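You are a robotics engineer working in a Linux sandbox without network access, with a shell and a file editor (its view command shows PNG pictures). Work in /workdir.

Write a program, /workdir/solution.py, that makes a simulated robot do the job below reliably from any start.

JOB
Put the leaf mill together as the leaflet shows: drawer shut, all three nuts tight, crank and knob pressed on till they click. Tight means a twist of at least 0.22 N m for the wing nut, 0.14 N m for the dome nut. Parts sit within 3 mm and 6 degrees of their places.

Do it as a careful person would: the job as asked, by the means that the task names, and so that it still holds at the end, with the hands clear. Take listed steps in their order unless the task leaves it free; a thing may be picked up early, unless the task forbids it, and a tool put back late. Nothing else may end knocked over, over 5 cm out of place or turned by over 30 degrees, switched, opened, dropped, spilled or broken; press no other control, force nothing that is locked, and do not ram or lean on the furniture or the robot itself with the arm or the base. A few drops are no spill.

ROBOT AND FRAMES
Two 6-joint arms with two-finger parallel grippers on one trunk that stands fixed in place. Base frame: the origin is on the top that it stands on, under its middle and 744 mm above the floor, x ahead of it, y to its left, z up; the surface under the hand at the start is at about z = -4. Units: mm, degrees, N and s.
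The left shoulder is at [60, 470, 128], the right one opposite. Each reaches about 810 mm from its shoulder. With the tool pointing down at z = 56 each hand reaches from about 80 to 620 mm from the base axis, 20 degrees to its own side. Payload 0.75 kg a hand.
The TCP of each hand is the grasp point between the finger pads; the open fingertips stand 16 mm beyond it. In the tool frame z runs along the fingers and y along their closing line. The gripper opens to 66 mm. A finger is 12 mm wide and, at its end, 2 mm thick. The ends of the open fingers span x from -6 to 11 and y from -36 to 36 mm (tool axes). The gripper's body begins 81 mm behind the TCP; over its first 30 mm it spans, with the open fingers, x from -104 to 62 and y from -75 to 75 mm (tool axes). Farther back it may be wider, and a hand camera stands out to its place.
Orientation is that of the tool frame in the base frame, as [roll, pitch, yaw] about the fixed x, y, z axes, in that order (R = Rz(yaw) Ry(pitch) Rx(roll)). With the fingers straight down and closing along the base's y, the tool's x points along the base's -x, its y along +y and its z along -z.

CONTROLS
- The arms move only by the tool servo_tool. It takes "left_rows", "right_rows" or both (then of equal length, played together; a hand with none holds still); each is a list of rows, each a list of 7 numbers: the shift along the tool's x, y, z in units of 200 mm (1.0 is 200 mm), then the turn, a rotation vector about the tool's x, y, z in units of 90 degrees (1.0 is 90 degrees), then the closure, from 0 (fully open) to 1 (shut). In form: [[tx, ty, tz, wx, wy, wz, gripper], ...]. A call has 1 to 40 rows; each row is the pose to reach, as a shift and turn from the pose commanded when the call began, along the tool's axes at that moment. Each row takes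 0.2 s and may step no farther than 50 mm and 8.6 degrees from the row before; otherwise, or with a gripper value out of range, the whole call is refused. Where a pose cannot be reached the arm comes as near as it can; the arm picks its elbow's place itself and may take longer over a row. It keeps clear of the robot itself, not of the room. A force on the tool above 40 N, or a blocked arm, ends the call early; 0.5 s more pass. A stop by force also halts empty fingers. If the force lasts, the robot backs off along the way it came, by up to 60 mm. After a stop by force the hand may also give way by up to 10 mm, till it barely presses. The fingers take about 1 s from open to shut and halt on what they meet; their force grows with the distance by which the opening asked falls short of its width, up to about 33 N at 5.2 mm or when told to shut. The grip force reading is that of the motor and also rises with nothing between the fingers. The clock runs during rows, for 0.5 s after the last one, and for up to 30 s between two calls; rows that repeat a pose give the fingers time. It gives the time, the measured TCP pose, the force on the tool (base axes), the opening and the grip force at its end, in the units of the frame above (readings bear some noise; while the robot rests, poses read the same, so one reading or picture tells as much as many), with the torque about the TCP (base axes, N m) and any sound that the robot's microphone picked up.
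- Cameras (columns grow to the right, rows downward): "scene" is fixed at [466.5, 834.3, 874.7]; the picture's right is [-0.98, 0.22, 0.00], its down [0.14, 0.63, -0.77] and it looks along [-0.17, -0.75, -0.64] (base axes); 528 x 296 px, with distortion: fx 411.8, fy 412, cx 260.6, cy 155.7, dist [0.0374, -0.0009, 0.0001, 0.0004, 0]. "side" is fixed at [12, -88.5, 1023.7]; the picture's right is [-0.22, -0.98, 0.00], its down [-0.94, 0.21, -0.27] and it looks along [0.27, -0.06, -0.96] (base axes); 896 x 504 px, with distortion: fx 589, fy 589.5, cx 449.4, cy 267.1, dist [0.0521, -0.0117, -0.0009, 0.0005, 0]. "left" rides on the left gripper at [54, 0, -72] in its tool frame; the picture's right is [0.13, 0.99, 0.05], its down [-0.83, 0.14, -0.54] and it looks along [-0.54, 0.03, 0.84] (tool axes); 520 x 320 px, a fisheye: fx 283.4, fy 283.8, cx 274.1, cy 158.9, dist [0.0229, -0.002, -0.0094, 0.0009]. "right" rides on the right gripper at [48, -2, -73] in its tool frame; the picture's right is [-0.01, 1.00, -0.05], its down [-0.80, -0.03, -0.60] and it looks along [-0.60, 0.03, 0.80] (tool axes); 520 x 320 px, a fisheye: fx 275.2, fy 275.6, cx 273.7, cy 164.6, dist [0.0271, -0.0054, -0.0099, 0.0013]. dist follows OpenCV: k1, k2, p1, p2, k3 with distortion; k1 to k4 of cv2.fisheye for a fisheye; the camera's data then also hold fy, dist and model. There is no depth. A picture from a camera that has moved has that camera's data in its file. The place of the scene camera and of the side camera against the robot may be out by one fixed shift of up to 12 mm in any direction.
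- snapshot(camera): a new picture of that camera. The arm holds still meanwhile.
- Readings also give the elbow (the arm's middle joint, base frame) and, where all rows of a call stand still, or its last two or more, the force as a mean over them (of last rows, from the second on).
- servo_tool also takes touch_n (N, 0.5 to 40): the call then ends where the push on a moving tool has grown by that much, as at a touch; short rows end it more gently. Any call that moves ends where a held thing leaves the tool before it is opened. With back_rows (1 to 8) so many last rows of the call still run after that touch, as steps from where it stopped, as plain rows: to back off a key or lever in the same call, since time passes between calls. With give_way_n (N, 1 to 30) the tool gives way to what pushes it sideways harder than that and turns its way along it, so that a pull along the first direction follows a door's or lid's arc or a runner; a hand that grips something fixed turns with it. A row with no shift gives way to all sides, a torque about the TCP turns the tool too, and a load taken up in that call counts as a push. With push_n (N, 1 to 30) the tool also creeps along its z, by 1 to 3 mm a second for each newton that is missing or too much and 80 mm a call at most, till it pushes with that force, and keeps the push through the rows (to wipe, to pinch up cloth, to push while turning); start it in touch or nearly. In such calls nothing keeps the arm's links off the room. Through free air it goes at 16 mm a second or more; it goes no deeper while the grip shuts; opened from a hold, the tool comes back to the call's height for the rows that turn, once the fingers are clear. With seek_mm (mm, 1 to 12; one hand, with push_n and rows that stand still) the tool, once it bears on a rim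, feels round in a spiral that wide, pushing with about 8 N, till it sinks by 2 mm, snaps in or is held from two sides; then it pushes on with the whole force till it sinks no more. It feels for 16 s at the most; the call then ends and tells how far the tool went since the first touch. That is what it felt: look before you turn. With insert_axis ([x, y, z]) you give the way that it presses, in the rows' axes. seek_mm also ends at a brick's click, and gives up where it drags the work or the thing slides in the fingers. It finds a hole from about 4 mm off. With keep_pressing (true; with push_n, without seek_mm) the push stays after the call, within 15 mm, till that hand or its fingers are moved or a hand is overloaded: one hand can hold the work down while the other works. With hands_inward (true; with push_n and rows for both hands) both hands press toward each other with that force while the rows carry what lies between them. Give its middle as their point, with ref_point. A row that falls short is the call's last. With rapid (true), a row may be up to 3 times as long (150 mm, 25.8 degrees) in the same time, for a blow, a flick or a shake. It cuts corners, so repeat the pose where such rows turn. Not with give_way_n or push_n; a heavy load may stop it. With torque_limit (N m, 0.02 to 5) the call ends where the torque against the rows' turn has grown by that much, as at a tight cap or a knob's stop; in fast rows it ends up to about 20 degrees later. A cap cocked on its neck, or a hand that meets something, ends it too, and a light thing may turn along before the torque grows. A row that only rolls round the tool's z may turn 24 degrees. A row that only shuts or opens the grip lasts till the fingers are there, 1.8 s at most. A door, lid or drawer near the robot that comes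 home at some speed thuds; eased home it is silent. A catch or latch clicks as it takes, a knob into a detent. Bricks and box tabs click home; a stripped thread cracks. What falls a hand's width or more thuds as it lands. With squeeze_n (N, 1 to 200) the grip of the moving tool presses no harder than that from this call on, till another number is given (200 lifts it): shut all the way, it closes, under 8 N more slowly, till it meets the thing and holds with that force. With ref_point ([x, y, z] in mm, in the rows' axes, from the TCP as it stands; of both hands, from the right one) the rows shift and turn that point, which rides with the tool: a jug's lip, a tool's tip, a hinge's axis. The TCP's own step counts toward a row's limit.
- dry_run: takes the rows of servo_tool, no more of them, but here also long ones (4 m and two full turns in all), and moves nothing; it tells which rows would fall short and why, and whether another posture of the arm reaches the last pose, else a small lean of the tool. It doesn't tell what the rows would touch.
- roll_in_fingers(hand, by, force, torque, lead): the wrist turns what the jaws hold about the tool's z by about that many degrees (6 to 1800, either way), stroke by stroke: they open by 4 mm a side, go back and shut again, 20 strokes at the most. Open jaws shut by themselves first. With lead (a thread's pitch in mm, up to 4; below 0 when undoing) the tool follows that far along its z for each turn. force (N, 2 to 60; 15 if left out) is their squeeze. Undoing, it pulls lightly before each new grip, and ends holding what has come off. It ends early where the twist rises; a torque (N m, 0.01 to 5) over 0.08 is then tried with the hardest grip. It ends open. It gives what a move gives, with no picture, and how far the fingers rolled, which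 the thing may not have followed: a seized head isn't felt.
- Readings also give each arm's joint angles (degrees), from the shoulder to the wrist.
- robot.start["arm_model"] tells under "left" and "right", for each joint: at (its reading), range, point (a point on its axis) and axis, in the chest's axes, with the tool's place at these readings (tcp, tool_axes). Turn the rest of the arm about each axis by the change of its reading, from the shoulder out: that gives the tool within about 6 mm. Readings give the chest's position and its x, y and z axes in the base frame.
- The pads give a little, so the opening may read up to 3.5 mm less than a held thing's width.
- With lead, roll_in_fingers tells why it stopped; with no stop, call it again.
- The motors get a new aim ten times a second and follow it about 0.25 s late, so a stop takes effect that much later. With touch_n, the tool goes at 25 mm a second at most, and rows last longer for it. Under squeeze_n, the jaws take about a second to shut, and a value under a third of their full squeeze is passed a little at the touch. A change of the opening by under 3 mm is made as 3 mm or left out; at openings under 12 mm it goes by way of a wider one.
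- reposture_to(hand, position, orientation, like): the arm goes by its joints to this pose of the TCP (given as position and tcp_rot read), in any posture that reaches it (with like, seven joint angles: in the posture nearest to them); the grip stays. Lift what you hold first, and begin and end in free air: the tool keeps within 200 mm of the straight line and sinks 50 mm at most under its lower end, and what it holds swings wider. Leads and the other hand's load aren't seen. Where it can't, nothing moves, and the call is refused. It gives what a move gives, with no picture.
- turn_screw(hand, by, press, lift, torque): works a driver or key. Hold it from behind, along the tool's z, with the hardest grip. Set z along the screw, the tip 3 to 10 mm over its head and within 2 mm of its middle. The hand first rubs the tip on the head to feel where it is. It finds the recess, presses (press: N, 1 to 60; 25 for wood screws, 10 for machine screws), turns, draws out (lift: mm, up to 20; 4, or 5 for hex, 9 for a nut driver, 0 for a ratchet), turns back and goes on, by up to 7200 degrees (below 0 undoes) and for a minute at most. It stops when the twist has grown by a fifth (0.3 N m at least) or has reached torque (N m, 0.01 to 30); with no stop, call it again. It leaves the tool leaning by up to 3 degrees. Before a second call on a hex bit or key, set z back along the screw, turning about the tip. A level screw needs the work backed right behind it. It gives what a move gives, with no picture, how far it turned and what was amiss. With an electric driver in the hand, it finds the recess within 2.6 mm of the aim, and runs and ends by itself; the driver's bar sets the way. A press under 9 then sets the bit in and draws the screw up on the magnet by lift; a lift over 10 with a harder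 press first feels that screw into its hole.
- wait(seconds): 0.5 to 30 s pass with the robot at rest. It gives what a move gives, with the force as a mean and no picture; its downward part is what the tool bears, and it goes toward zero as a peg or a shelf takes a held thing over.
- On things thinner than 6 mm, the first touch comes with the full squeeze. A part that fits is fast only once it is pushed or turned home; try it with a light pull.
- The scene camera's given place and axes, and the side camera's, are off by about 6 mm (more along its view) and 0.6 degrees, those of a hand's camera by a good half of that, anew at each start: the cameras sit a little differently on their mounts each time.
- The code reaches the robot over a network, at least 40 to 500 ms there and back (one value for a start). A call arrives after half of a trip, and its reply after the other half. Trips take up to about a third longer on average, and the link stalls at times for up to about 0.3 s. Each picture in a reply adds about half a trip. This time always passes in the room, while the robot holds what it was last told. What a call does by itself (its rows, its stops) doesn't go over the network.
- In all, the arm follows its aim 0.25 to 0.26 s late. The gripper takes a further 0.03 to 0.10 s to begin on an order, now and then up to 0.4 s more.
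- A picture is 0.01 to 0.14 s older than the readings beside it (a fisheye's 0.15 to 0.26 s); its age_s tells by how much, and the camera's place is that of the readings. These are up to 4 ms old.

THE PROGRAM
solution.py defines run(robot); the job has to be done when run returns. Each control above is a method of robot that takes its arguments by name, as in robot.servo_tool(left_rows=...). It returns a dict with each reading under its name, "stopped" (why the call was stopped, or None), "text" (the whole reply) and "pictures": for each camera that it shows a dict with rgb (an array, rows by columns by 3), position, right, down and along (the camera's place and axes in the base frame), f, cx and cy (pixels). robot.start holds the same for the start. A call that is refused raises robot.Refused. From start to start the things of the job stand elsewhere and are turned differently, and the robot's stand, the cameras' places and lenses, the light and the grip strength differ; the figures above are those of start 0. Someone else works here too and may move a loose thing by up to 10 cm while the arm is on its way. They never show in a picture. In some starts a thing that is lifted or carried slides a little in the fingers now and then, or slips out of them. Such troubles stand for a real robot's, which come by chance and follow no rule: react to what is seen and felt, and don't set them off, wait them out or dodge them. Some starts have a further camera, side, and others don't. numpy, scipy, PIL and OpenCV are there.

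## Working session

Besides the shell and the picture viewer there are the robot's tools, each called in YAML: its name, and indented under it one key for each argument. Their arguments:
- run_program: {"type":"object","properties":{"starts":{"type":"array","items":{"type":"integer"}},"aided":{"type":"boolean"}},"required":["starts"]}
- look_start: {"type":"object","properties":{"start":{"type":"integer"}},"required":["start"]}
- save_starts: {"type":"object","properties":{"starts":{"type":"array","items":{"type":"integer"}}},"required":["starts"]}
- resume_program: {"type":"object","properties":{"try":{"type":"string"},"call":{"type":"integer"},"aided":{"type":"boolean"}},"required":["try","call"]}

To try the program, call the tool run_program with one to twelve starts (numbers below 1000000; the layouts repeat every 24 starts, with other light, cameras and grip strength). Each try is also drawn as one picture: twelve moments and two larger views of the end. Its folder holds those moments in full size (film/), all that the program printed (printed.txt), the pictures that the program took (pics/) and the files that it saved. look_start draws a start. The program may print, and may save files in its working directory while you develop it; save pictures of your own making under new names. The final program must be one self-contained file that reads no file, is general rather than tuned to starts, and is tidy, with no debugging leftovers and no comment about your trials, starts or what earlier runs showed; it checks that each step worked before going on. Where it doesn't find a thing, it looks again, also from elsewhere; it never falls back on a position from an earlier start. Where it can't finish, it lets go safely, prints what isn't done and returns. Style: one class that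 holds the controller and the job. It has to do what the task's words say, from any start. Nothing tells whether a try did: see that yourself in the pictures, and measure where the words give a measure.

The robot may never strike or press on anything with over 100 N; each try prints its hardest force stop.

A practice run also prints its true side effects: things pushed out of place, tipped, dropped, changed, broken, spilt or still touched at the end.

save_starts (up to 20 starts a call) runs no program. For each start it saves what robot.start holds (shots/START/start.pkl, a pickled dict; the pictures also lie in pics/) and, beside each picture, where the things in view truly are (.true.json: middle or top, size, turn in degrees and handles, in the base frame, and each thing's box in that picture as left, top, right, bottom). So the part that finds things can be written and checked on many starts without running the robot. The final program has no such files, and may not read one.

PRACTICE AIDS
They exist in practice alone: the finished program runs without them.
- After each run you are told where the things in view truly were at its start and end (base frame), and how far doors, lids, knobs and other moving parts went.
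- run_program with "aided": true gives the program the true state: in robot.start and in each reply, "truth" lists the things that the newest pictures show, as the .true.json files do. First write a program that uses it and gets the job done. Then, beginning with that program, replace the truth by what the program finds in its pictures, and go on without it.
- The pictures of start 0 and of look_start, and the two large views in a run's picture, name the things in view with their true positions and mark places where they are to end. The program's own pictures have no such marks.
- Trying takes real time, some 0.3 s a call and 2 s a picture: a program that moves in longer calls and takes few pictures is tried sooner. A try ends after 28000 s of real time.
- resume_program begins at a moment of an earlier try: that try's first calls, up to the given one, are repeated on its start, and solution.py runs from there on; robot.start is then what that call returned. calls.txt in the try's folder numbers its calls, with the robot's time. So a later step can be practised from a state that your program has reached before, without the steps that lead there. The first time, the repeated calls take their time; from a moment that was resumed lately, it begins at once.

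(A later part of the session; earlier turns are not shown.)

```bash
cd /workdir && sed -n 1,400p src/z3_job.py
```

```text
    # ------------------------------------------------------------ taking and putting down

    def stance(self, arm, thing, grasp, frame, period, clearance, rise):
        """The best of the like turns of a thing's frame for a grasp: its merit, and that frame."""
        frames = frame @ upright((0, 0, 0), np.arange(0, 360, period or 15))
        tools, points = frames @ hand_on(grasp, thing.scale), hand_points(min(66, grasp.width * thing.scale + 2 * grasp.gap))
        low, high = np.split(joints_for(arm, np.vstack([tools, shifted(tools, EZ * rise)])), 2)
        reach, heights = np.minimum(leeway(low), leeway(high)), tools[:, 2, :3] @ points.T + tools[:, 2, 3:] - self.table
        usable = np.flatnonzero((reach > 0) & (heights > np.where(points[:, 2] > -20, -0.5, 6)).all(1))
        if len(usable):
            frames, tools = frames[usable], tools[usable]
            room = np.min([clearance(shifted(tools, EZ * height), points, 9.0) for height in (0, 10, 25, 45)], axis=0)
            cramping = self.cramping(arm, tools)
            merit = np.minimum(reach[usable], 12) / 4 - np.abs(low[usable, 5]) / 90 + room - cramping / 3
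            for tried in thing.tried:
                merit -= 5 * (length((tools - tried)[:, :3, 3]) < 20) * ((tools * tried)[:, :3, :3].sum((1, 2)) > 2.8)
            shaft = np.outer(np.arange(52, 240, 8), EZ)
            for best in islice((i for i in np.argsort(-merit)
                                if room[i] > 2 and clearance(shifted(tools[i], shaft), points, 6.0).min() > 0.6 * room[i]), 6):
                if not cramping[best] or self.is_allowed(arm, tools[best]):
                    return merit[best], frames[best]
        return -np.inf, frame

    def choose_grasp(self, arm, thing, goal, step=None, grasps=()):
        """A grasp that suits a thing both where it is and at its goal, with its frames at the two places.
        Without a step, the goal is another place on the table."""
        clearance, options = self.room(thing), []
        period, rise = (step.period, (step.stops[0] - step.z) * self.scale + 12) if step else (thing.kind.period, 45)
        for grasp in grasps or thing.kind.grasps:
            if step and grasp.spare and not thing.on_mill:
                continue
            merit, start = self.stance(arm, thing, grasp, thing.pose, thing.kind.period, clearance, 45)
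            if np.isfinite(merit):
                more, end = self.stance(arm, thing, grasp, goal, period, clearance, rise)
                if step and step.name == "drawer":
                    more = min(more, self.stance(arm, thing, grasp, goal @ pose(EX * 48), period, clearance, rise)[0])
                options.append((merit + more - abs(grasp.lean) / 10 - 3 * grasp.spare, grasp, start, end))
        merit, *choice = max(options, key=lambda option: option[0], default=[-np.inf])
        print("grasp", thing.name, arm.name, round(merit, 1), choice and (choice[0].lean, choice[0].width)) #D
        return choice if np.isfinite(merit) else None

    def grip(self, arm, thing, grasp):
        """Looks at a thing from close by and closes the fingers on it."""
        hand, width = hand_on(grasp, thing.scale), grasp.width * thing.scale
        arm.closure = max(0.0, 1 - (width + 2 * grasp.gap) / 66)
        above = (thing.form.skin - grasp.point) @ thing.pose[2, :3] * thing.scale
        thing.tried.append(thing.pose @ hand)
        self.travel(arm, shifted(thing.pose @ hand, EZ * (above.max() + 25)))
        if not thing.on_mill and not self.refit(thing, [self.look(arm)]) and not self.refit(
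                thing, self.look_at(arm, thing.pose[:3, 3], 2, 140 + thing.form.radius)):
            raise Lost(thing)
        self.settle(arm, shifted(thing.pose @ hand, EZ * (above.max() + 5)), 1.2)
        self.settle(arm, shifted(thing.pose @ hand, EZ * 0.3), 0.8)
        self.open_to(arm, 0)
        print("width", thing.name, arm.opening, round(width, 1)) #D
        if abs(arm.opening - width + 0.8) > 2.5:
            raise Trouble(f"the {thing.name} isn't between the fingers") if len(thing.tried) % 2 else Lost(thing)
        thing.tried.pop()
        arm.load, arm.grip, arm.held_width, arm.slipped = thing, inverse(arm.tool) @ thing.pose, arm.opening, False
        arm.grip[1, 3], arm.rest = inverse(hand)[1, 3], resting(thing, thing.pose[:3, :3])

    def take(self, arm, thing, grasp):
        self.make_way_for(arm)
        self.grip(arm, thing, grasp)
        for _ in range(2 if thing.name == "spindle" else 1):
            self.glide(arm, shifted(arm.tool, EZ * 20), 6)
            self.check_load(arm)
            self.check_grip(arm)

    def check_load(self, arm):
        if arm.slipped or arm.opening < min(2.5, arm.held_width / 2):
            thing, arm.load = arm.load, None
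            thing.pose = arm.tool @ arm.grip
            raise Lost(thing)

    def release(self, arm, gap=5.0, rise=30.0):
        """Lets go and lifts the hand off."""
        if arm.load:
            arm.load.pose, arm.load = arm.tool @ arm.grip, None
        self.open_to(arm, arm.opening + 2 * gap + 1)
        self.glide(arm, shifted(arm.tool, EZ * rise), 8)

    def set_down(self, arm, frame):
        tool = frame @ inverse(arm.grip)
        self.travel(arm, shifted(tool, EZ * 20))
        self.check_load(arm)
        self.glide(arm, shifted(tool, EZ * 4), 6)
        self.glide(arm, shifted(tool, EZ * -2), 2, push=0 * EZ)
        arm.load.pose, arm.load = pose((*(arm.tool @ arm.grip)[:2, 3], frame[2, 3]), frame[:3, :3]), None
        self.open_to(arm, arm.opening + 11)
        if abs(tool[2, 1]) > 0.5:  # a finger is under the part
            self.glide(arm, arm.tool @ pose(EZ * -25), 5)
        self.glide(arm, shifted(arm.tool, EZ * 30), 8)

    def free_places(self, arm, thing, rest):
        """Poses on the table where a hand may leave a thing, resting like this, for the right hand; the best first."""
        spots = table_grid((130, -460), (480, 130), 20, self.table).reshape(-1, 3)
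        yaws = heading(self.mill.pose[:3, 0]) + np.arange(0, (thing.kind.period or 1) if rest[2, 2] > 0.99 else 360, 45)
        frames = upright(spots[:, None], yaws).reshape(-1, 4, 4) @ rest
        skin = thing.form.skin[::1 + len(thing.form.skin) // 60] * thing.scale
        kept = [self.plate_rest] + [self.drawer_way()] * (not self.named("drawer").on_mill and thing.name != "drawer")
        room, places = self.room(thing, *kept)(frames, skin, 45.0), frames[:, :3, 3]
        merit = room - length(places - thing.pose[:3, 3]) / 50 - np.maximum(0, 200 - length(places)) / 2
        merit -= 12 * (self.off_mill(np.linspace(thing.pose[:3, 3], places, 12)[2:]).min(0) < 25 + thing.form.radius / 2)
        for hand in {arm.name, "right"}:
            merit -= np.maximum(0, np.abs(length((places - shoulder(hand))[:, :2]) - 385) - 135) / 4
        chosen = []
        while len(chosen) < 25 and room[best := merit.argmax()] > 12:
            chosen.append(frames[best])
            merit -= 3 * (length(places - places[best]) < 30) + 99 * (np.arange(len(merit)) == best)
        return chosen

    def move_aside(self, step):
        """Either hand sets a part down at a free place from where the right hand can fit it. A part that has
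        fallen over may first have to be laid so that the right hand can stand it up, or else be tipped over."""
        thing, stands = step.thing, step.name != "spindle"
        rests = [(resting(thing), "fit")] * stands
        if thing.pose[2, 2] < 0.99:
            rests += [(rest, "stand" if stands else "fit") for rest in resting_poses(thing) if abs(rest[2, 2]) < 0.7]
            rests += [(rest, "turn") for rest in (*tipped_poses(thing), resting(thing, turn(EZ * 90) @ thing.pose[:3, :3]))]
        arms = sorted(self.arms, key=lambda arm: arm is not self.nearer_arm(thing.pose[:3, 3]))
        for (rest, purpose), arm in product(rests, arms):
            grasps = [grasp for grasp in thing.kind.grasps if self.choose_grasp(arm, thing, thing.pose, grasps=[grasp])]
            for frame in self.free_places(arm, thing, rest) if grasps else ():
                if choice := self.choose_grasp(arm, thing, frame, grasps=grasps):
                    grasp, start, thing.pose = choice
                    if purpose == "stand":
                        suits = self.choose_grasp(self.right, thing, upright((*frame[:2, 3], self.table), heading(frame[:3, 1]) - 90))
                    else:
                        suits = purpose == "turn" or self.choose_grasp(self.right, thing, self.goal_of(step), step)
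                    frame, thing.pose = thing.pose, start
                    if suits:
                        self.check_place(frame[:3, 3], thing.form.radius + 15, thing)
                        self.take(arm, thing, grasp)
                        self.set_down(arm, frame)
                        if start[2, 2] < 0.99:
                            self.find_again(thing)
                        return
        raise Trouble(f"the {thing.name} can't be brought within reach")

    def prepare(self, step):
        """Sees to it that the right hand can take a step's part. Returns the grasp and its frames."""
        for _ in range(4):
            if choice := self.choose_grasp(self.right, step.thing, self.goal_of(step), step):
                return choice
            if step.thing.on_mill:
                break
            self.move_aside(step)
        raise Trouble(f"there is no way to take the {step.name}")

    # ------------------------------------------------------------ fitting parts

    def seat(self, y, z, x=0.0):
        """A pose in the finished mill."""
        return self.mill.pose @ pose(np.array([x, y, z]) * self.scale)

    def in_mill(self, frame):
        """The place of a pose in the mill, at the parts' middle size."""
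        return apply(inverse(self.mill.pose), frame[:3, 3]) / self.scale

    def goal_of(self, step):
        if step.name == "drawer":
            return self.seat(0, SILL, FRONT - 84.5)
        if step.name == "knob" and self.named("crank").on_mill:
            return self.named("crank").pose @ pose(np.array([0, step.y, step.z - CRANK_FOOT]) * self.scale)
        if step.name == "flanged bush" and self.named("bearing bar").on_mill:
            x, y, _ = self.in_mill(self.named("bearing bar").pose)
            return self.seat(y, step.z, x)
        return self.seat(step.y, step.z)

    def way_down(self, step, goal):
        """The poses that a part goes through. Near the spindle's tip, it leans with the spindle."""
        foot, lean = pose(self.seat(0, SPINDLE_FOOT)[:3, 3]), np.degrees(np.cross(EZ, self.named("spindle").pose[:3, 2]))
        heights = np.array([step.stops[0] + 12, step.stops[0] + 3, *step.stops[1:], step.z + step.tight])
        leaning = np.interp(step.stops[0] - heights, (14.5, 19), (1, 0)) * on_spindle(step)
        return [foot @ pose(axes=turn(lean * share)) @ inverse(foot) @ goal @ pose(EZ * (z - step.z) * self.scale)
                for z, share in zip(heights, leaning)]

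    def feed(self, frame):
        """Moves the right hand's load straight to a pose, in touch. Returns by how much it falls short."""
        arm = self.right
        goal = frame @ inverse(arm.grip)
        way = unit(goal[:3, 3] - arm.tool[:3, 3])
        self.glide(arm, goal, 4, push=0 * EZ, touch_n=14)
        print('   off', (arm.tool @ arm.grip - frame)[:3, 3].round(1), 'z', self.in_mill(arm.tool @ arm.grip)[2].round(1)) #D
        self.check_load(arm)
        return (goal - arm.tool)[:3, 3] @ way

    def lead(self, frames, way):
        """Leads the load this way through the poses. Where it catches, it is drawn back and tried
        a little aside. Tells whether it got through."""
        arm, aside = self.right, np.eye(4)
        across, swivel = unit(np.cross(way, EY)), 0.7 * (arm.load.name == "clamp plate")
        for frame in frames:
            # The spindle goes aside with the part; a tilt centres the bore's mouth on the shoulder under its thread.
            tries, tilt = 0, 1.8 * (length(self.in_mill(frame) - EZ * 191) < 6)
            while self.feed(frame @ aside) > (2.2 if frame is not frames[-1] or tries < 2 else 3.2):
                tries += 1
                print("STUCK", arm.load.name, tries) #D
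                if tries > 22:
                    return False
                offset = turn(way * 137.5 * tries) @ across * [1, 1 + 2 * abs(way[0]), 1] @ frame[:3, :3]
                aside = pose(offset * 0.55 * (1 + (tries - 1) % 14) ** 0.5,
                             turn(np.cross(EZ, offset) * tilt * (1 + tries % 3) + EZ * swivel * (tries % 3 - 1)))
                back = shifted(frame @ aside, way * ((arm.tool @ arm.grip - frame)[:3, 3] @ way - 2.5))
                self.feed(back)
                if arm.load.name == "hopper":
                    self.check_grip(arm)
                self.settle(arm, back @ inverse(arm.grip), 0.9)
            aside = pose(aside[:3, 3] * 0.7)
        return True

    def press(self, force, tool=None):
        """The right hand presses with a force where it stands, or towards a pose."""
        arm = self.right
        return not self.follow(arm, joints_for(arm, [arm.tool if tool is None else tool] * 5), push=force)["stopped"]

    def bring(self, step):
        """Takes a step's part, from the table or from where it got stuck, and leads it down as far
        as it goes freely. Returns its goal, or None if it didn't get there."""
        arm, thing = self.right, step.thing
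        grasp, thing.pose, goal = self.prepare(step)
        if thing.on_mill:
            self.grip(arm, thing, grasp)
            twist = heading((inverse(goal) @ thing.pose)[:3, 0])
            goal = goal @ upright((0, 0, 0), twist - wrapped(twist, step.period or 1))
        else:
            self.take(arm, thing, grasp)
        hover, entry, *frames, last = self.way_down(step, goal)
        if not thing.on_mill:
            self.carry(arm, hover @ inverse(arm.grip))
            self.check_grip(arm)
            self.settle(arm, entry @ inverse(arm.grip))
            self.clicked = False
        through = self.lead(frames[int(thing.on_mill):step.loose], -EZ)
        if through and step.loose:
            if thing.on_mill:
                self.check_grip(arm)
            self.settle(arm, frames[step.loose - 1] @ inverse(arm.grip))
        below = [frame for frame in frames[step.loose:] if frame[2, 3] < (arm.tool @ arm.grip)[2, 3]]
        through = through and self.lead(below + [last], -EZ)
        if not through and not thing.on_mill and self.in_mill(arm.tool @ arm.grip)[2] > step.stops[0] - 5:
            raise Trouble(f"the {thing.name} doesn't go on")
        thing.on_mill = True
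        return goal if through else None

    def is_seated(self, step, margin=2.2):
        """Sees whether a part that is on the mill has come down to its place."""
        thing, goal = step.thing, self.goal_of(step)
        if step.name == "spindle":
            quality = self.find_spindle()
        else:
            tilt, high = 3 if step.name == "hopper" else 1.5, (thing.pose - goal)[2, 3]
            starts, fits = [shifted(thing.pose, EZ * max(0, -high)), upright(goal[:3, 3], heading(thing.pose[:3, 0]))], []
            for thing.pose in starts[:1 + (high > 9)]:
                fits.append((self.measure(thing, [1, 1, 3, tilt, tilt, 2 * bool(thing.kind.period)]), thing.pose))
            quality, thing.pose = max(fits, key=lambda fitted: fitted[0])
        if quality < (0.15 if step.name in ("dome nut", "knob") else 0.25 - 0.02 * step.tries):
            raise Lost(thing)
        high = (thing.pose - goal)[2, 3] - 0.4 * step.tries
        seated = high < margin and arccos(thing.pose[2, 2]) < (3 + 0.5 * step.tries if step.name == "hopper" else 6)
        if seated and high < 2.2 and step.name != "spindle":
            thing.pose = upright((*thing.pose[:2, 3], goal[2, 3]), heading(thing.pose[:3, 0]))
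        return seated

    def press_home(self, step, goal):
        """Presses a tight part down with a fingertip on each side of its rim. Returns how high it is left."""
        arm, thing, axes = self.right, step.thing, (goal @ inverse(self.right.grip))[:3, :3]
        top = np.append(thing.pose[:2, 3], goal[2, 3] + thing.form.top * self.scale)
        if step.name == "crank":
            top[2] = self.seat(0, CRANK_TOP)[2, 3]
        end = pose(top, axes) @ pose(EX * np.clip(axes[2, 0] * 20, -5, 5) - PAD)
        self.settle(arm, shifted(end, EZ * 9), 1.5)
        self.open_to(arm, step.rim * self.scale - 2)
        self.settle(arm, shifted(end, EZ * 7), 0.7)
        self.glide(arm, end, 3, push=0 * EZ)
        for force in (8, 15, 21, 26, 30, 33, 36, 39):
            if self.clicked or arm.force[2] > 32 or not self.press(-EZ * force, end):
                break
            print("   pressed", round(force), arm.force[2], (arm.tool - end)[:3, 3].round(1)) #D
        high = (arm.tool - end)[2, 3]
        self.press(0 * EZ)
        self.glide(arm, shifted(arm.tool, EZ * 6), 4)
        self.open_to(arm, arm.opening + 8)
        return high

    def mount(self, step):
        """Puts a part in its place and presses it home."""
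        arm, thing, high = self.right, step.thing, 0.0
        if (on_spindle(step) or step.name == "spindle") and not thing.on_mill:
            self.find_spindle()
        goal = self.bring(step)
        for force in (5, 10)[:0 if goal is None else 1 + bool(step.tight)]:
            self.press(-EZ * force, goal @ inverse(arm.grip))
            print("   pressed", round(force), (arm.tool @ arm.grip - goal)[:3, 3].round(1)) #D
        if step.name == "spindle" and self.in_mill(arm.tool @ arm.grip)[2] < step.z - 2.2 - step.tries / 2:
            thing.on_mill, step.tries = False, step.tries + 1
            self.glide(arm, shifted(arm.tool, EZ * 40), 6)
            raise Trouble("the spindle has gone down beside its bearing")
        self.press(0 * EZ)
        self.release(arm, 4, 3)
        if step.tight and goal is not None and not self.clicked:
            high = self.press_home(step, goal)
        self.glide(arm, shifted(arm.tool, EZ * (self.seat(0, step.stops[0] + 15) - arm.tool @ arm.grip)[2, 3]), 8)
        unheard = step.name == "crank" and not self.clicked and step.tries < 2
        if not self.is_seated(step, 4 if self.clicked else 2.2) or high > 2 + 0.4 * step.tries or unheard:
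            raise Trouble(f"the {thing.name} isn't home")

    def fit_knob(self, step):
        """Sets the knob on its pin and squeezes it home against the crank's underside, which spares the spindle."""
        arm, knob = self.right, step.thing
        self.turn_crank(0, 5)
        if not knob.on_mill or not self.is_seated(step, 8):
            self.bring(step)
            self.release(arm, 4, 35)
            self.find_crank()
            step.tight = 4.5  # let go, it slides down as far as its catch
            knob.pose = shifted(self.goal_of(step), EZ * step.tight)
            if not self.is_seated(step, 8):
                raise Trouble("the knob sticks on its pin")
        if not self.clicked:
            middle = apply(self.named("crank").pose, np.array([0, -CRANK_THROW, 23]) * self.scale)
            level = pose(middle, self.mill.pose[:3, :3] @ hand_axes(90, 90) @ turn(EZ * 90)) @ pose(EZ * 10 - PAD)
            arm.closure = 0.0
            self.travel(arm, level @ pose(EZ * -50))
            try:
                self.settle(arm, level @ pose(EZ * -30), 1.5)
                self.show(self.look(arm), [knob, self.named("crank")], "pinch", False) #D
                self.settle(arm, level, 1)
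                self.show(self.look(arm), [knob, self.named("crank")], "pinch", False) #D
                self.open_to(arm, 0)
                self.show(self.look(arm), [knob, self.named("crank")], "pinch", False); self.tell("crank") #D
                for force in (4, 8, 0):
                    if not self.clicked or not force:
                        self.press(-EZ * force, level)
                squeezed = arm.opening / self.scale
                print("squeezed", squeezed, self.clicked) #D
            finally:
                self.open_to(arm, 66)
                self.glide(arm, level @ pose(EZ * -50))
            if not self.clicked and (step.tries < 2 or abs(squeezed - 44.6) > 1.5):
                raise Trouble("the knob hasn't clicked")
        knob.pose = self.goal_of(step)

    # ------------------------------------------------------------ the drawer

    def drawer_way(self):
        """Points on the stretch of table that the drawer passes over."""
        return apply(self.mill.pose, table_grid((FRONT - 116, -48), (FRONT, 49), 4, 12).reshape(-1, 3) * self.scale)

    def insert_drawer(self, step):
        """Clears the way and sets the drawer half into its opening."""
        arm, drawer, way = self.right, step.thing, cKDTree(self.drawer_way())
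        self.check_place(self.seat(0, 0, FRONT - 58)[:3, 3], 60, drawer)
        for other in self.steps[1:]:
            if way.query(apply(other.thing.pose, other.thing.form.skin * self.scale))[0].min() < 6:
                self.move_aside(other)
        grasp, drawer.pose, mouth = self.prepare(step)
        self.take(arm, drawer, grasp)
        self.travel(arm, shifted(mouth @ inverse(arm.grip), EZ * 20 - EX * 4))
        self.check_load(arm)
        self.check_grip(arm)
        self.settle(arm, shifted(mouth @ inverse(arm.grip), EZ * 5))
        self.feed(mouth)
        if not self.lead([mouth @ pose((depth, 0, 0.7)) for depth in (9, 15, 48)], mouth[:3, 0]):
            self.feed(mouth @ pose((-4, 0, 1)))
            raise Trouble("the drawer doesn't go in")
        drawer.on_mill = True
        self.release(arm, 4, 50)

    def fit_drawer(self, step):
        """Inserts the drawer and pushes it shut with the fingertips."""
        arm, drawer = self.right, step.thing
        if not drawer.on_mill:
            self.insert_drawer(step)
        start, end = (self.seat(0, SILL + 17, x) @ fingertips(0, 15) for x in (self.in_mill(drawer.pose)[0] - 45, FRONT - 30))
        arm.closure = 0.5
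        self.travel(arm, shifted(start, EZ * 40))
        self.settle(arm, start, 1.5)
        self.open_to(arm, 0)
        self.glide(arm, end, 4, push=0 * EZ)
        for force in (8, 15, 25)[:2 + step.tries]:
            if not self.press(self.mill.pose[:3, 0] * force, end):
                break
            print('  tip', (arm.tool - end)[:3, 3]) #D
        self.press(0 * EZ)
        self.glide(arm, shifted(arm.tool, EZ * 10 - EX * 15))
        self.open_to(arm, 33)
        drawer.pose = self.seat(0, SILL, FRONT)
        self.measure(drawer, [6, 1, 0.3, 0, 0, 1], yaw=0)
        if self.in_mill(drawer.pose)[0] < FRONT - 1.6 - 0.4 * step.tries:
            raise Trouble("the drawer isn't shut")

    # ------------------------------------------------------------ the nuts

    def pivot(self, spot, lean=0 * EZ):
        """A frame for the right hand to turn in: its x points away from the shoulder."""
        return pose(spot, turn(lean) @ turn(EZ * heading(spot - shoulder("right"))))
```

```bash
cd /workdir && cat src/f_find.py src/d_fit.py
```

```text
# ---------------------------------------------------------------- searching the table

TABLE = (20, -610), (620, 350)  # the corners of the part that is searched


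class Chart:
    """The edges that many views agree on, as seen from above on level planes."""

    STEP = 1.4

    def __init__(self, views, height, low, high):
        self.low, self.height, self.fields, self.layers = np.array(low[:2], float), height, [], {}
        self.size = tuple(cv2.getOptimalDFTSize(int(side / self.STEP)) for side in np.subtract(high[:2], low[:2]))
        for view in views:
            eye = view.pose[:3, 3]
            coarse = table_grid(eye - 480, eye + 480, 16, height)
            seen = coarse[self.weight(view, coarse, project(view, coarse)) > 0]
            if len(seen):
                grid = table_grid(seen.min(0) - 16, seen.max(0) + 16, self.STEP, height)
                pixels = project(view, grid)
                rgb, weight = sample(view.rgb, pixels), 3000 * self.weight(view, grid, pixels)[..., None]
                edges = edge_field(rgb)
                self.fields.append((eye, grid[0, 0, :2].copy(), [np.dstack([values * weight, weight]).astype(np.int16) for values in (
                    edges[..., :2] / (edges[..., 2:] + FAINT_EDGE ** 2), tints(rgb, view))]))

    @staticmethod
    def weight(view, grid, pixels):
        offset = grid - view.pose[:3, 3]
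        distance = np.linalg.norm(offset, axis=-1)
        return sample(view.clear, pixels, cv2.INTER_NEAREST) * np.clip(-offset[..., 2] / distance - 0.5, 0, 0.3) * (
            1000 / np.maximum(distance, 150))

    def mean(self, which, height):
        """The views' mean of the edges (0) or the tints (1) at that height."""
        total = np.zeros((*self.size[::-1], 3 + which), np.float32)
        for eye, corner, fields in self.fields:
            zoom = (eye[2] - height) / (eye[2] - self.height)
            shift = (eye[:2] + (corner - eye[:2]) * zoom - self.low) / self.STEP
            total += cv2.warpAffine(fields[which], np.c_[np.eye(2) * zoom, shift], self.size)
        return total[..., :-1] / (total[..., -1:] + 200)

    def layer(self, height):
        """The spectrum of the edges at that height."""
        if height not in self.layers:
            self.layers = dict(list(self.layers.items())[-5:])
            self.layers[height] = fft2(self.mean(0, height) @ np.complex64([1, 1j]))
        return self.layers[height]

    def stencil(self, places, values):
        """The spectrum that gathers a layer's values from these places (x + iy) around each spot."""
        kernel, at = np.zeros(self.size[::-1], np.complex64), np.round(-places / self.STEP)
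        np.add.at(kernel, (at.imag.astype(int) % self.size[1], at.real.astype(int) % self.size[0]), values)
        return fft2(kernel)

    def spots(self, thing, rest, yaws, count):
        """The likeliest poses of a thing that rests like this, turned by one of the yaws."""
        form, up = thing.form, rest[2, :3]
        first, second = form.first @ up > 0.01, form.second @ up > 0.01
        chosen = np.flatnonzero(((first != second) | (first & form.sharp)) & (np.abs(form.along @ up) < 0.8))
        lifted = form.points[chosen] + 0.8 * unit(form.first[chosen] + form.second[chosen])
        chosen = chosen[~is_solid(form, lifted[:, None] + up * RAY_STEPS[:, None]).any(1)]
        points, core = apply(rest, form.points[chosen] * thing.scale), apply(rest, form.core * thing.scale)
        along = form.along[chosen] @ rest[:3, :3].T
        bands = np.round((points[:, 2].max() - points[:, 2]) / 5).astype(int)
        weights = 1 / (np.abs(unit(along[:, :2]) @ unit(along[:, :2]).T) > 0.94).sum(1)  # all directions count alike
        sizes = np.bincount(bands, weights)
        groups = [bands == band for band in np.argsort(-sizes)[:3] if sizes[band] > 0.2 * sizes.max()]
        weights /= weights @ np.sum(groups, axis=0)
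        wrong = fft2(np.minimum(colour_penalty(thing, self.mean(1, np.percentile(core[:, 2], 75))), 0.5).astype(np.float32))
        best, best_yaw = np.full(self.size[::-1], -1.0), np.zeros(self.size[::-1])
        for yaw in yaws:
            flat = np.array([1, 1j, 0]) * np.exp(1j * np.radians(yaw))
            total = wrong * self.stencil(core @ flat, -1 / len(core))
            for group in groups:
                total += self.layer(round(points[group, 2].mean())) * self.stencil(
                    points[group] @ flat, -np.exp(-2j * np.angle(along[group] @ flat)) * weights[group])
            score = ifft2(total).real
            best_yaw[score > best] = yaw
            best = np.maximum(best, score)
        found = []
        for _ in range(count):
            _, score, _, at = cv2.minMaxLoc(best)
            found.append((score, upright((*(self.low + np.multiply(at, self.STEP)), 0), best_yaw[at[::-1]]) @ rest))
            cv2.circle(best, at, 9, -1, -1)
        return found


def middle_of(thing):
    return apply(thing.pose, thing.form.middle * thing.scale)


def resting_poses(thing):
    """The unlike ways in which a thing can lie on a level face at height 0."""
    hull = ConvexHull(thing.form.points)
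    downs, corners = hull.equations[:, :3], hull.points[hull.vertices]
    if not thing.kind.period:
        downs = np.c_[length(downs[:, :2]), 0 * downs[:, 1], downs[:, 2]]
    downs = unit(np.unique(np.vstack([-EZ, downs]).round(3), axis=0))
    depths = (corners @ downs.T).max(0)
    heights, kept = depths - downs @ thing.form.middle, []
    for i in np.argsort(heights):
        twins = downs[i] * [[1, 1, 1], [-1, -1, 1]][:1 + (thing.kind.period == 180)]
        tipped = turn(8 * unit(np.cross(downs[i], np.random.default_rng(0).normal(size=(100, 3))))) @ downs[i]
        steady = heights[i] < min(45, ((corners - thing.form.middle) @ tipped.T).max(0).min())
        if steady and not (thing.kind.two_faced and downs[i, 2] > 0.9) and all((twins @ downs[k]).max() < 0.96 for k in kept):
            kept.append(i)
    return [resting(thing, Rotation.align_vectors([-EZ], [downs[i]])[0].as_matrix()) for i in kept]


def resting(thing, axes=np.eye(3)):
    """The pose of a thing that lies turned like this on a level face, with its middle over the origin."""
    middle = axes @ thing.form.middle
    return pose(-thing.scale * np.append(middle[:2], (thing.form.points @ axes[2]).min()), axes)


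def tipped_poses(thing):
    """Tilted poses on a level face from which a thing tips back on to its foot."""
    def height(tilt):
        return apply(resting(thing, turn(tilt)), thing.form.middle * thing.scale)[2]

    tilts = [axis * angle for angle in (39, -39, 58, -58) for axis in (EX, EY)]
    return [resting(thing, turn(tilt)) for tilt in tilts if height(1.15 * tilt) > height(1.1 * tilt)]


def nearest_views(thing, frame, views, count):
    """The views that show a thing best."""
    middle = apply(frame, thing.form.middle * thing.scale)
    showing = [view for view in views if sample(view.clear, project(view, middle[None, None]), cv2.INTER_NEAREST)[0, 0]]
    return sorted(showing, key=lambda view: length(view.pose[:3, 3] - middle))[:count]


def tints(rgb, view):
    """Colours against the table's in that view: brightness, redness and yellowness, as logarithms."""
    table = np.percentile(view.rgb[::6, ::6][view.clear[::6, ::6] > 0], 65, axis=0)
    return np.log((rgb + 10.0) / (table + 10)) @ [[0.33, 1, 0], [0.34, -1, 1], [0.33, 0, -1]]


def colour_penalty(thing, tint):
    own = thing.kind.tint
    spread = [0.17, 0.06 + 0.15 * abs(own[1]), 0.1 + 0.25 * np.maximum(own[1:], 0).sum()]
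    odd, to_glare = (tint - own) / spread, (GLARE - own) / spread
    glare = np.clip(odd @ to_glare / (to_glare @ to_glare), 0, float(thing.kind.shiny))
    return 0.15 * np.maximum(0.0, length(odd - np.multiply.outer(glare, to_glare)) - 2) + 0.12 * glare


def tint_of(thing, frame, views):
    points, seen = apply(frame, thing.form.core * thing.scale), [np.zeros(3)]
    for view in views:
        pixels = project(view, points)[:, None]
        seen.append(tints(sample(view.rgb, pixels)[sample(view.clear, pixels, cv2.INTER_NEAREST) > 0], view))
    return np.median(np.vstack(seen), axis=0)


# ---------------------------------------------------------------- fitting shapes to pictures

def edge_field(rgb, sigma=0.8):
    """Per pixel: edge strength squared, split by the doubled angle of its normal, and its total."""
    image = cv2.GaussianBlur(rgb.astype(np.float32), (0, 0), sigma)
    level = cv2.blur(image, (9, 9)) + 25
    dx, dy = (cv2.Sobel(image, cv2.CV_32F, *order, scale=1 / 8) / level for order in ((1, 0), (0, 1)))
    mean = np.full((1, 3), 1 / 3, np.float32)
    xx, yy, xy = cv2.transform(dx * dx, mean), cv2.transform(dy * dy, mean), cv2.transform(dx * dy, mean)
    return cv2.merge([xx - yy, 2 * xy, xx + yy])


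def edge_response(view, pixels, normals):
    """At pixels (points, places, 2): the strength of edges across the normals, and the same as -1 to 1."""
    field = sample(view.edges, pixels)
    across = field[..., 0] * (normals[:, :1] ** 2 - normals[:, 1:] ** 2) + field[..., 1] * 2 * normals[:, :1] * normals[:, 1:]
    return across, across / (field[..., 2] + FAINT_EDGE ** 2)


FAINT_EDGE = 0.025
RAY_STEPS = np.r_[2.5:20:1.25, 20:120:3]


def hidden_by(thing, frame, points, eye):
    local, eye = apply(inverse(frame), points) / thing.scale, apply(inverse(frame), eye) / thing.scale
    return is_solid(thing.form, local[:, None] + unit(eye - local)[:, None] * RAY_STEPS[:, None]).any(1)


def seen_edges(thing, frame, view, others=()):
    """Numbers of the shape's points that show as an edge in this view."""
    form = thing.form
    to_eye = apply(inverse(frame), view.pose[:3, 3]) / thing.scale - form.points
    first, second = (np.einsum("ij,ij->i", normal, to_eye) > 0 for normal in (form.first, form.second))
    chosen = np.flatnonzero((first != second) | (first & form.sharp))
    for blocker, where in [(None, None), (thing, frame)] + [(other, other.pose) for other in others]:
        if not len(chosen):
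            break
        outward = unit(form.first[chosen] + form.second[chosen])
        points = apply(frame, (form.points[chosen] + 0.8 * outward) * thing.scale)
        if blocker is None:
            chosen = chosen[sample(view.clear, project(view, points)[:, None], cv2.INTER_NEAREST)[:, 0] > 0]
        else:
            chosen = chosen[~hidden_by(blocker, where, points, view.pose[:3, 3])]
    return chosen


def drawn_edges(thing, frame, view, chosen):
    """Edge points in the room, their pixels, their normals, and the pixels' change per mm."""
    points = apply(frame, thing.form.points[chosen] * thing.scale)
    pixels = project(view, points[:, None] + np.vstack([np.zeros(3), np.eye(3) * 0.1]))
    slope = (pixels[:, 1:] - pixels[:, :1]) * 10
    along = unit(np.einsum("ni,nij->nj", thing.form.along[chosen] @ frame[:3, :3].T, slope))
    return points, pixels[:, 0], along[:, ::-1] * [1, -1], slope


def agreement(thing, frame, views, others=(), moves=np.eye(4)[None]):
    """For each small move of the frame: the share of the shape's edges that the pictures bear out."""
    total, count = np.zeros(len(moves)), 8
    for view in views:
        chosen = seen_edges(thing, frame, view, others)
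        chosen = chosen[::1 + len(chosen) * len(moves) // 200000]
        if len(chosen):
            points, _, normals, _ = drawn_edges(thing, frame, view, chosen)
            moved = (points @ moves[:, :3, :3].reshape(-1, 3).T).reshape(len(points), -1, 3) + moves[:, :3, 3]
            total += edge_response(view, project(view, moved), normals)[1].sum(0)
            count += len(chosen)
    return total / count


def flat_grid(reach, step):
    """Level vectors on a grid, none longer than reach."""
    marks = np.arange(-(reach // step), reach // step + 1) * step
    return np.array([(x, y, 0) for x in marks for y in marks if np.hypot(x, y) <= reach])


def edge_offsets(view, pixels, normals, reach):
    """How far along each normal the nearest clear edge lies, and how clear it is."""
    steps = np.arange(-np.ceil(reach) - 1, np.ceil(reach) + 1.5)
    across, clarity = edge_response(view, pixels[:, None] + normals[:, None] * steps[:, None], normals)
    strength = np.sqrt(np.maximum(across, 0))
    before, here, after = strength[:, :-2], strength[:, 1:-1], strength[:, 2:]
    merit = (here >= before) * (here > after) * clarity[:, 1:-1] * np.sqrt(here) * np.exp(-0.5 * (steps[1:-1] / reach) ** 2)
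    at = np.arange(len(pixels)), merit.argmax(1)
    offset = steps[1:-1][at[1]] + 0.5 * (after - before)[at] / np.maximum((2 * here - before - after)[at], 1e-6)
    return np.where(merit[at] > 0, offset, 0), np.where(merit[at] > 0, clarity[:, 1:-1][at], 0)


def fit(thing, frame, views, spread, others=(), reaches=(3, 2, 1.2), about=None, grow=0.0, guess=(0,) * 6):
    """Refines a thing's pose. spread: how far it may shift along and turn about the axes of
    the frame about (its own by default); grow: by how many percent its size may be changed.
    guess: the shift and turn to begin with. Returns the pose and the share of edges matched."""
    about = frame if about is None else about
    stiffness, change, quality = np.maximum([*spread, grow], 1e-4) ** -2.0, np.append(guess, 0.0), 0.0
    local, scale = inverse(about) @ frame, thing.scale
    frame = about @ pose(change[:3], turn(change[3:6])) @ local
    for reach in reaches:
        seen = [(view, chosen) for view in views if len(chosen := seen_edges(thing, frame, view, others))]
        for _ in range(3 if seen else 0):
            rows = []
            for view, chosen in seen:
                points, pixels, normals, slope = drawn_edges(thing, frame, view, chosen)
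                pull = np.einsum("nij,nj->ni", slope, normals)
                swell = np.einsum("ni,ni->n", pull, points - frame[:3, 3]) / 100
                pull, lever = pull @ about[:3, :3], apply(inverse(about), points) - change[:3]
                rows.append(np.c_[pull, np.radians(np.cross(lever, pull)), swell, *edge_offsets(view, pixels, normals, reach)])
            rows = np.vstack(rows)
            slope, offset = rows[:, :7], rows[:, 7]
            weight = rows[:, 8] / (1 + (offset / reach) ** 2) ** 2
            quality = weight.sum() / (len(weight) + 8)
            change += np.linalg.solve(slope.T * weight @ slope + np.diag(stiffness),
                                      slope.T @ (weight * offset) - stiffness * change)
            frame = about @ pose(change[:3], turn(change[3:6])) @ local
            if grow:
                thing.scale = scale * (1 + change[6] / 100)
    return pose(frame[:3, 3], turn(turn_of(frame[:3, :3]))), quality


def locate(thing, frame, views, spread, others=(), about=None):
    """As fit, but it first searches round the pose, so the thing may be well off it."""
    about = frame if about is None else about
    draws = np.random.default_rng(0).normal(size=(1500, 6)) * np.sign(spread)
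    draws[0] = 0
    guesses = draws * spread
    scores = agreement(thing, frame, views, others, about @ pose(guesses[:, :3], turn(guesses[:, 3:])) @ inverse(about))
    best = np.argsort(0.003 * length(draws) ** 2 - scores)[:3]
    fits = [fit(thing, frame, views, spread, others, about=about, guess=guesses[i]) for i in (0, *best)]
    return fits[np.argmax([quality for _, quality in fits] + np.array([0.02, 0, 0, 0]))]
```

```bash
cd /workdir && sed -n 400,700p src/z3_job.py
```

```text
    def bearing(self, pivot):
        return heading(-self.right.tool[:3, 0] @ pivot[:3, :3])

    def sweep(self, pivot, end, **options):
        """Turns the right hand, with the fingertips at the pivot, to a bearing. Tells whether it was stopped."""
        start = self.bearing(pivot)
        tools = [pivot @ fingertips(start + (end - start) * share) for share in shares(abs(end - start) / 8, ease=True)]
        return bool(self.follow(self.right, joints_for(self.right, tools), **options)["stopped"])

    def stroke(self, step, pivot, twist):
        """Turns a nut clockwise for one stroke. The stroke ends where the nut first resists, and the
        next one goes in small steps. Tells whether the twist was reached."""
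        arm = self.right
        while self.bearing(pivot) > -100:
            if step.snug:
                self.sweep(pivot, self.bearing(pivot) - 20 * twist, push=0 * EZ)
                print("   twist", round(self.bearing(pivot)), arm.torque[2]) #D
                if arm.torque[2] >= twist:
                    return True
            elif self.sweep(pivot, max(self.bearing(pivot) - 110, -110), push=0 * EZ, torque_limit=twist / 2) or (
                    arm.torque[2] > 0.14):
                step.snug = True
                return False
        step.snug = arm.torque[2] > 0.12
        return False

    def spanner_lean(self, step):
        """The lean at which the hand turns over a wing nut within reach and clear of the spindle."""
        clearance, points, options = self.room(step.thing), hand_points(self.right.opening), []
        for lean in flat_grid(14, 3.5):
            high, low = (self.pivot(self.seat(step.y, z)[:3, 3], lean) for z in (143, 116))
            reach = leeway(joints_for(self.right, [high @ fingertips(angle) for angle in (-110, 0, 110)])).min()
            tools = np.array([low @ fingertips(angle) for angle in range(-130, 141, 10)])
            options.append((min(reach, 8) / 2 + clearance(tools, points[points[:, 2] < -50], 9).min() - length(lean) / 3, lean))
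        print("lean", *max(options, key=lambda option: option[0])) #D
        return max(options, key=lambda option: option[0])[1]

    def fit_wing_nut(self, step):
        """Sets a wing nut on its stud and turns it by its wings, with the open fingers as a spanner."""
        arm, nut = self.right, step.thing
        if not nut.on_mill:
            self.find_spindle()
            self.bring(step)
            self.release(arm, 2, 20)
        self.open_to(arm, 15.8 * self.scale + 4.7)
        lean, height = self.spanner_lean(step), min(self.in_mill(nut.pose)[2], step.z)
        for count in range(30):
            pivot = self.pivot(self.seat(step.y, height + 9)[:3, 3], lean)
            above, wings = shifted(pivot, EZ * 18), heading(nut.pose[:3, 1] @ pivot[:3, :3])
            if count == 0:
                self.travel(arm, above @ fingertips(wrapped(wings - 50, 180) + 50))
            self.sweep(above, wrapped(wings - 50, 180) + 50)
            view = self.look(arm)
            nut.pose, quality = locate(nut, upright(self.seat(step.y, height)[:3, 3], heading(nut.pose[:3, 0])), [view],
                                       [0.8, 0.8, 0, 0, 0, 25])
            off = wrapped(heading(nut.pose[:3, 1] @ pivot[:3, :3]) - wings, 180)
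            print("   wings off", off.round(), round(quality, 2)) #D
            if count % 5 == 0: self.show(view, nut, "wings") #D
            if abs(off) > 20:
                self.sweep(above, wrapped(wings + off - 50, 180) + 50)
            self.settle(arm, pivot @ fingertips(self.bearing(pivot)), 1.5)
            tight = self.stroke(step, pivot, WING_NUT_TWIST)
            height = max(PLATE_TOP, height - 0.62)
            nut.pose = upright(self.seat(step.y, height)[:3, 3], heading(-arm.tool[:3, 0]) + 135)
            self.sweep(pivot, self.bearing(pivot) + 20, push=0 * EZ)
            self.glide(arm, above @ fingertips(self.bearing(pivot)))
            if tight:
                self.measure(nut, [0.8, 0.8, 3, 0, 0, 20])
                if self.in_mill(nut.pose)[2] < PLATE_TOP + 2 + 0.4 * step.tries:
                    return
                break
        raise Trouble("a wing nut isn't tight")

    def find_crank(self):
        """Sees where the crank points and how the spindle stands."""
        crank = self.named("crank")
        yaw = heading(crank.pose[:3, 0])
        for spread in (10, 45):
            self.set_crank(upright(self.seat(0, CRANK_FOOT)[:3, 3], yaw))
            if self.measure(crank, [0.05, 0.05, 0.1, 1.2, 1.2, spread], about=self.seat(0, SPINDLE_FOOT)) > 0.25:
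                break
        self.set_crank(crank.pose)

    def set_crank(self, frame):
        """Notes the pose of the crank and of what is fast to it."""
        for step in self.steps:
            if step.name in ("spindle", "crank", "dome nut", "knob") and step.thing.on_mill:
                step.thing.pose = frame @ pose(np.array([0, step.y, step.z - CRANK_FOOT]) * self.scale)

    def turn_crank(self, yaw, within):
        """Takes the crank by its hub, or by the dome nut, and turns it to a yaw in the mill, till both
        its ends lie within so many mm of the mill's middle plane."""
        arm, crank = self.right, self.named("crank")
        for count in range(6):
            self.find_crank()
            angle = wrapped(yaw - heading((inverse(self.mill.pose) @ crank.pose)[:3, 0]))
            aside = max(abs(self.in_mill(crank.pose @ pose(EY * y))[0]) for y in (0, -CRANK_THROW))
            if abs(angle) < 20 and aside < within + 0.3 * count:
                return
            across = self.bearing_of(crank.pose[:3, 1])
            first, by = min(((first, by) for first in wrapped(across + np.array([0, 180]))
                             for by in (angle, angle - 360 * np.sign(angle))), key=lambda way: max(abs(way[0]), abs(sum(way))))
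            pivot = self.straddle_top(first)
            self.open_to(arm, 0)
            last = np.clip(self.bearing(pivot) + by, -160, 160)
            self.sweep(pivot, last, push=0 * EZ)
            self.release(arm, 5, 30)
            self.set_crank(upright(self.seat(0, CRANK_FOOT)[:3, 3], heading(crank.pose[:3, 0]) + last - first))
        raise Trouble("the crank doesn't turn as it should")

    def bearing_of(self, way):
        """The right hand's bearing over the spindle when its camera looks this way."""
        return heading(way @ self.pivot(self.mill.pose[:3, 3])[:3, :3])

    def straddle_top(self, bearing):
        """Sets the right hand on the mill's axis, open round the dome nut or the crank's hub. Returns the pivot."""
        arm, lean = self.right, length(self.in_mill(self.named("crank").pose)[:2])
        tip, width = (CRANK_TOP + 4.5, 25.8) if self.named("dome nut").on_mill else (CRANK_FOOT + 2.5, 20.8)
        pivot = self.pivot(self.seat(0, tip)[:3, 3])
        arm.closure = max(0.0, 1 - (width * self.scale + 10 + 2 * lean) / 66)
        self.travel(arm, shifted(pivot, EZ * 40) @ fingertips(bearing))
        self.settle(arm, pivot @ fingertips(bearing))
        return pivot

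    def hold_crank(self):
        """Turns the crank towards the left hand, which then keeps it from turning along with the dome nut."""
        arm, crank = self.left, self.named("crank")
        fork = pose(np.array([0, 10 - CRANK_THROW, 4]) * self.scale) @ fingertips(90, 70)
        self.turn_crank(180, 5)
        if not self.named("dome nut").on_mill:
            self.find_spindle()
        self.make_way_for(arm)
        arm.closure = 0.25
        self.travel(arm, shifted(crank.pose @ fork, EZ * 45))
        view = self.look(arm)
        seen, quality = locate(crank, crank.pose, [view], [2.5, 2.5, 2, 0, 0, 1])
        print("left sees", quality, (seen - crank.pose)[:3, 3], arm.joints) #D
        self.settle(arm, seen @ fork, 1.5)
        self.open_to(arm, 19.2 * self.scale + 3)
        self.show(view, crank, "fork", False); self.show(self.look(arm), crank, "fork", False) #D

    def fit_dome_nut(self, step):
        arm, nut = self.right, step.thing
        if not nut.on_mill:
            self.prepare(step)
        self.make_way_for(arm)
        self.hold_crank()
        self.left.busy = True
        if not nut.on_mill:
            self.bring(step)
        spindle, height = self.named("spindle").pose, min(self.in_mill(nut.pose)[2], step.z + step.tight + 0.7)
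        for _ in range(25):
            pivot = self.pivot(apply(spindle, EZ * (height + 3.5 - SPINDLE_FOOT) * self.scale))
            if not arm.load:
                arm.closure = 1 - (25.8 * self.scale + 11) / 66
                if length((arm.tool - pivot)[:2, 3]) > 12:
                    self.travel(arm, shifted(pivot, EZ * 25) @ fingertips(130))
                self.sweep(shifted(pivot, EZ * 4), 130)
                self.settle(arm, pivot @ fingertips(130), 0.9)
                self.open_to(arm, 0)
                if abs(arm.opening - 25.3 * self.scale) > 2.5:
                    raise Lost(nut)
            start, arm.load = self.bearing(pivot), None
            tight = self.stroke(step, shifted(pivot, -EZ), DOME_NUT_TWIST)
            height = max(step.z, height - (start - self.bearing(pivot)) / 290)
            nut.pose = self.seat(0, height)
            self.open_to(arm, 25.8 * self.scale + 11)
            self.show(self.look(arm), nut, "dome", False); self.tell("dome nut", "crank", "bearing bar") #D
            if tight:
                break
        self.glide(arm, shifted(arm.tool, EZ * 30))
        self.let_crank_go()
        if not (self.is_seated(step) and tight):
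            raise Trouble("the dome nut isn't tight")

    def let_crank_go(self):
        self.make_way_for(self.left)
        self.left.busy = False
        self.release(self.left, 12, 45)
        self.park(self.left)

    # ------------------------------------------------------------ the whole job

    def straighten_bar(self):
        """Turns the bearing bar back where the crank has dragged it round."""
        bar = self.named("bearing bar")
        for count in range(4):
            self.measure(bar, [2, 2, 0.3, 0, 0, 8])
            twist = wrapped(heading((inverse(self.mill.pose) @ bar.pose)[:3, 0]), 180)
            if abs(twist) < 2.5 + 0.5 * count:
                return
            if not (choice := self.choose_grasp(self.right, bar, bar.pose, grasps=BAR_END)):
                break
            grasp, bar.pose, _ = choice
            self.grip(self.right, bar, grasp)
            for share in shares(abs(twist) / 10, ease=False):
                self.feed(bar.pose @ upright((0, 0, 0), -twist * share))
            self.release(self.right, 4, 20)
        raise Trouble("the bearing bar isn't straight")

    def straighten(self):
        """Sets the bearing bar and the crank as the leaflet shows them, and the spindle upright. The crank's weight
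        draws the spindle over till the bar meets the hopper, so a finger first nudges them all the other way."""
        arm, crank = self.right, self.named("crank")
        self.straighten_bar()
        self.turn_crank(0, 2.5)
        for count in range(4):
            bearing = wrapped(self.bearing_of(self.mill.pose[:3, 0]), 180)
            middle = self.straddle_top(bearing) @ fingertips(bearing)
            gap = (arm.opening - 25.8 * self.scale) / 2
            self.glide(arm, shifted(middle, self.mill.pose[:3, 1] * (gap + 7.5 + count / 2)), 1.5, push=0 * EZ)
            self.show(self.look(arm), crank, "nudge", False); print("nudged", self.in_mill(arm.tool @ pose(PAD)) - EY * gap); self.tell("dome nut", "hopper") #D
            self.glide(arm, middle, 1, push=0 * EZ)
            self.glide(arm, shifted(middle, EZ * 40))
            self.turn_crank(0, 1.2)
            self.tell("dome nut", "hopper", "clamp plate") #D
            if self.in_mill(crank.pose)[1] > -1.6 - 0.4 * count:
                return self.straighten_bar()
        raise Trouble("the spindle doesn't stand upright")

    def let_go(self):
        """After trouble: a part that is on the mill stays there, any other is set down."""
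        for arm in self.arms:
            if arm.load:
                self.check_load(arm)
            thing = arm.load
            if thing is None or thing.on_mill:
                if not arm.busy and (thing or arm.closure == 1):
                    self.release(arm, 5, 20)
            elif thing.name == "spindle":
                block = pose(self.in_peg_block()[:3, 3], (arm.tool @ arm.grip)[:3, :3])
                self.travel(arm, shifted(block, EZ * 40) @ inverse(arm.grip))
                self.lead([shifted(block, EZ * height) for height in (32, 23, 15, 0)], -EZ)
                self.release(arm, 5, 70)
            else:
                self.set_down(arm, self.place_for_load(arm))
        if self.left.busy:
            self.let_crank_go()

    def place_for_load(self, arm):
        clearance, points = self.room(arm.load), hand_points(arm.opening + 11)
        for place in self.free_places(arm, arm.load, arm.rest):
            frames = place @ upright((0, 0, 0), np.arange(0, 360 if arm.rest[2, 2] > 0.99 else 1, arm.load.kind.period or 30))
            tools = frames @ inverse(arm.grip)
            merit = np.minimum(leeway(joints_for(arm, tools)), clearance(tools, points)) - self.cramping(arm, tools)
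            if merit.max() > 4:
                return frames[merit.argmax()]
        raise Trouble(f"there is no place for the {arm.load.name}")

    def attempt(self, action, step=None):
        """Does an action, and tries again after trouble."""
        lost = None
        for count in range(9 if step else 3):
            if count > 3 and getattr(self.robot, "m", None): break #D
            try:
                if count:
                    self.let_go()
                if lost:
                    self.find_again(lost)
                    lost = None
                return action(step) if step else action()
            except (Trouble, self.robot.Refused) as trouble:
                print("TROUBLE", trouble, [(f.name, f.lineno) for f in __import__("traceback").extract_tb(trouble.__traceback__)][1:]) #D
                lost, last = getattr(trouble, "thing", lost), trouble
                if step and step.thing.on_mill:
                    step.tries = min(step.tries + 1, 3)
        raise Trouble(last)

    def assign_parts(self):
        """Of two like parts, the one that lies farther left goes to the left."""
        free = sorted(self.things, key=lambda thing: -thing.pose[1, 3])
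        for step in self.steps:
            step.thing = free.pop([thing.name for thing in free].index(step.name))

    def do(self, step):
        actions = {"drawer": self.fit_drawer, "wing nut": self.fit_wing_nut, "dome nut": self.fit_dome_nut, "knob": self.fit_knob}
        self.attempt(actions.get(step.name, self.mount), step)

    def build(self):
        left = [step.name for step in self.steps] + ["straightening"]
        try:
            self.attempt(self.find_things)
            self.assign_parts()
            for step in self.steps:
                self.do(step)
                left.pop(0)
            self.attempt(self.straighten)
            print("The mill is put together.")
        except Trouble as trouble:
            print(f"Stopped, as {trouble}. Not done: {', '.join(left)}.")
        for action in (self.let_go, lambda: self.park(self.right), lambda: self.park(self.left)):
            with suppress(Trouble, self.robot.Refused):
                action()


def run(robot):
    MillBuilder(robot).build()
```

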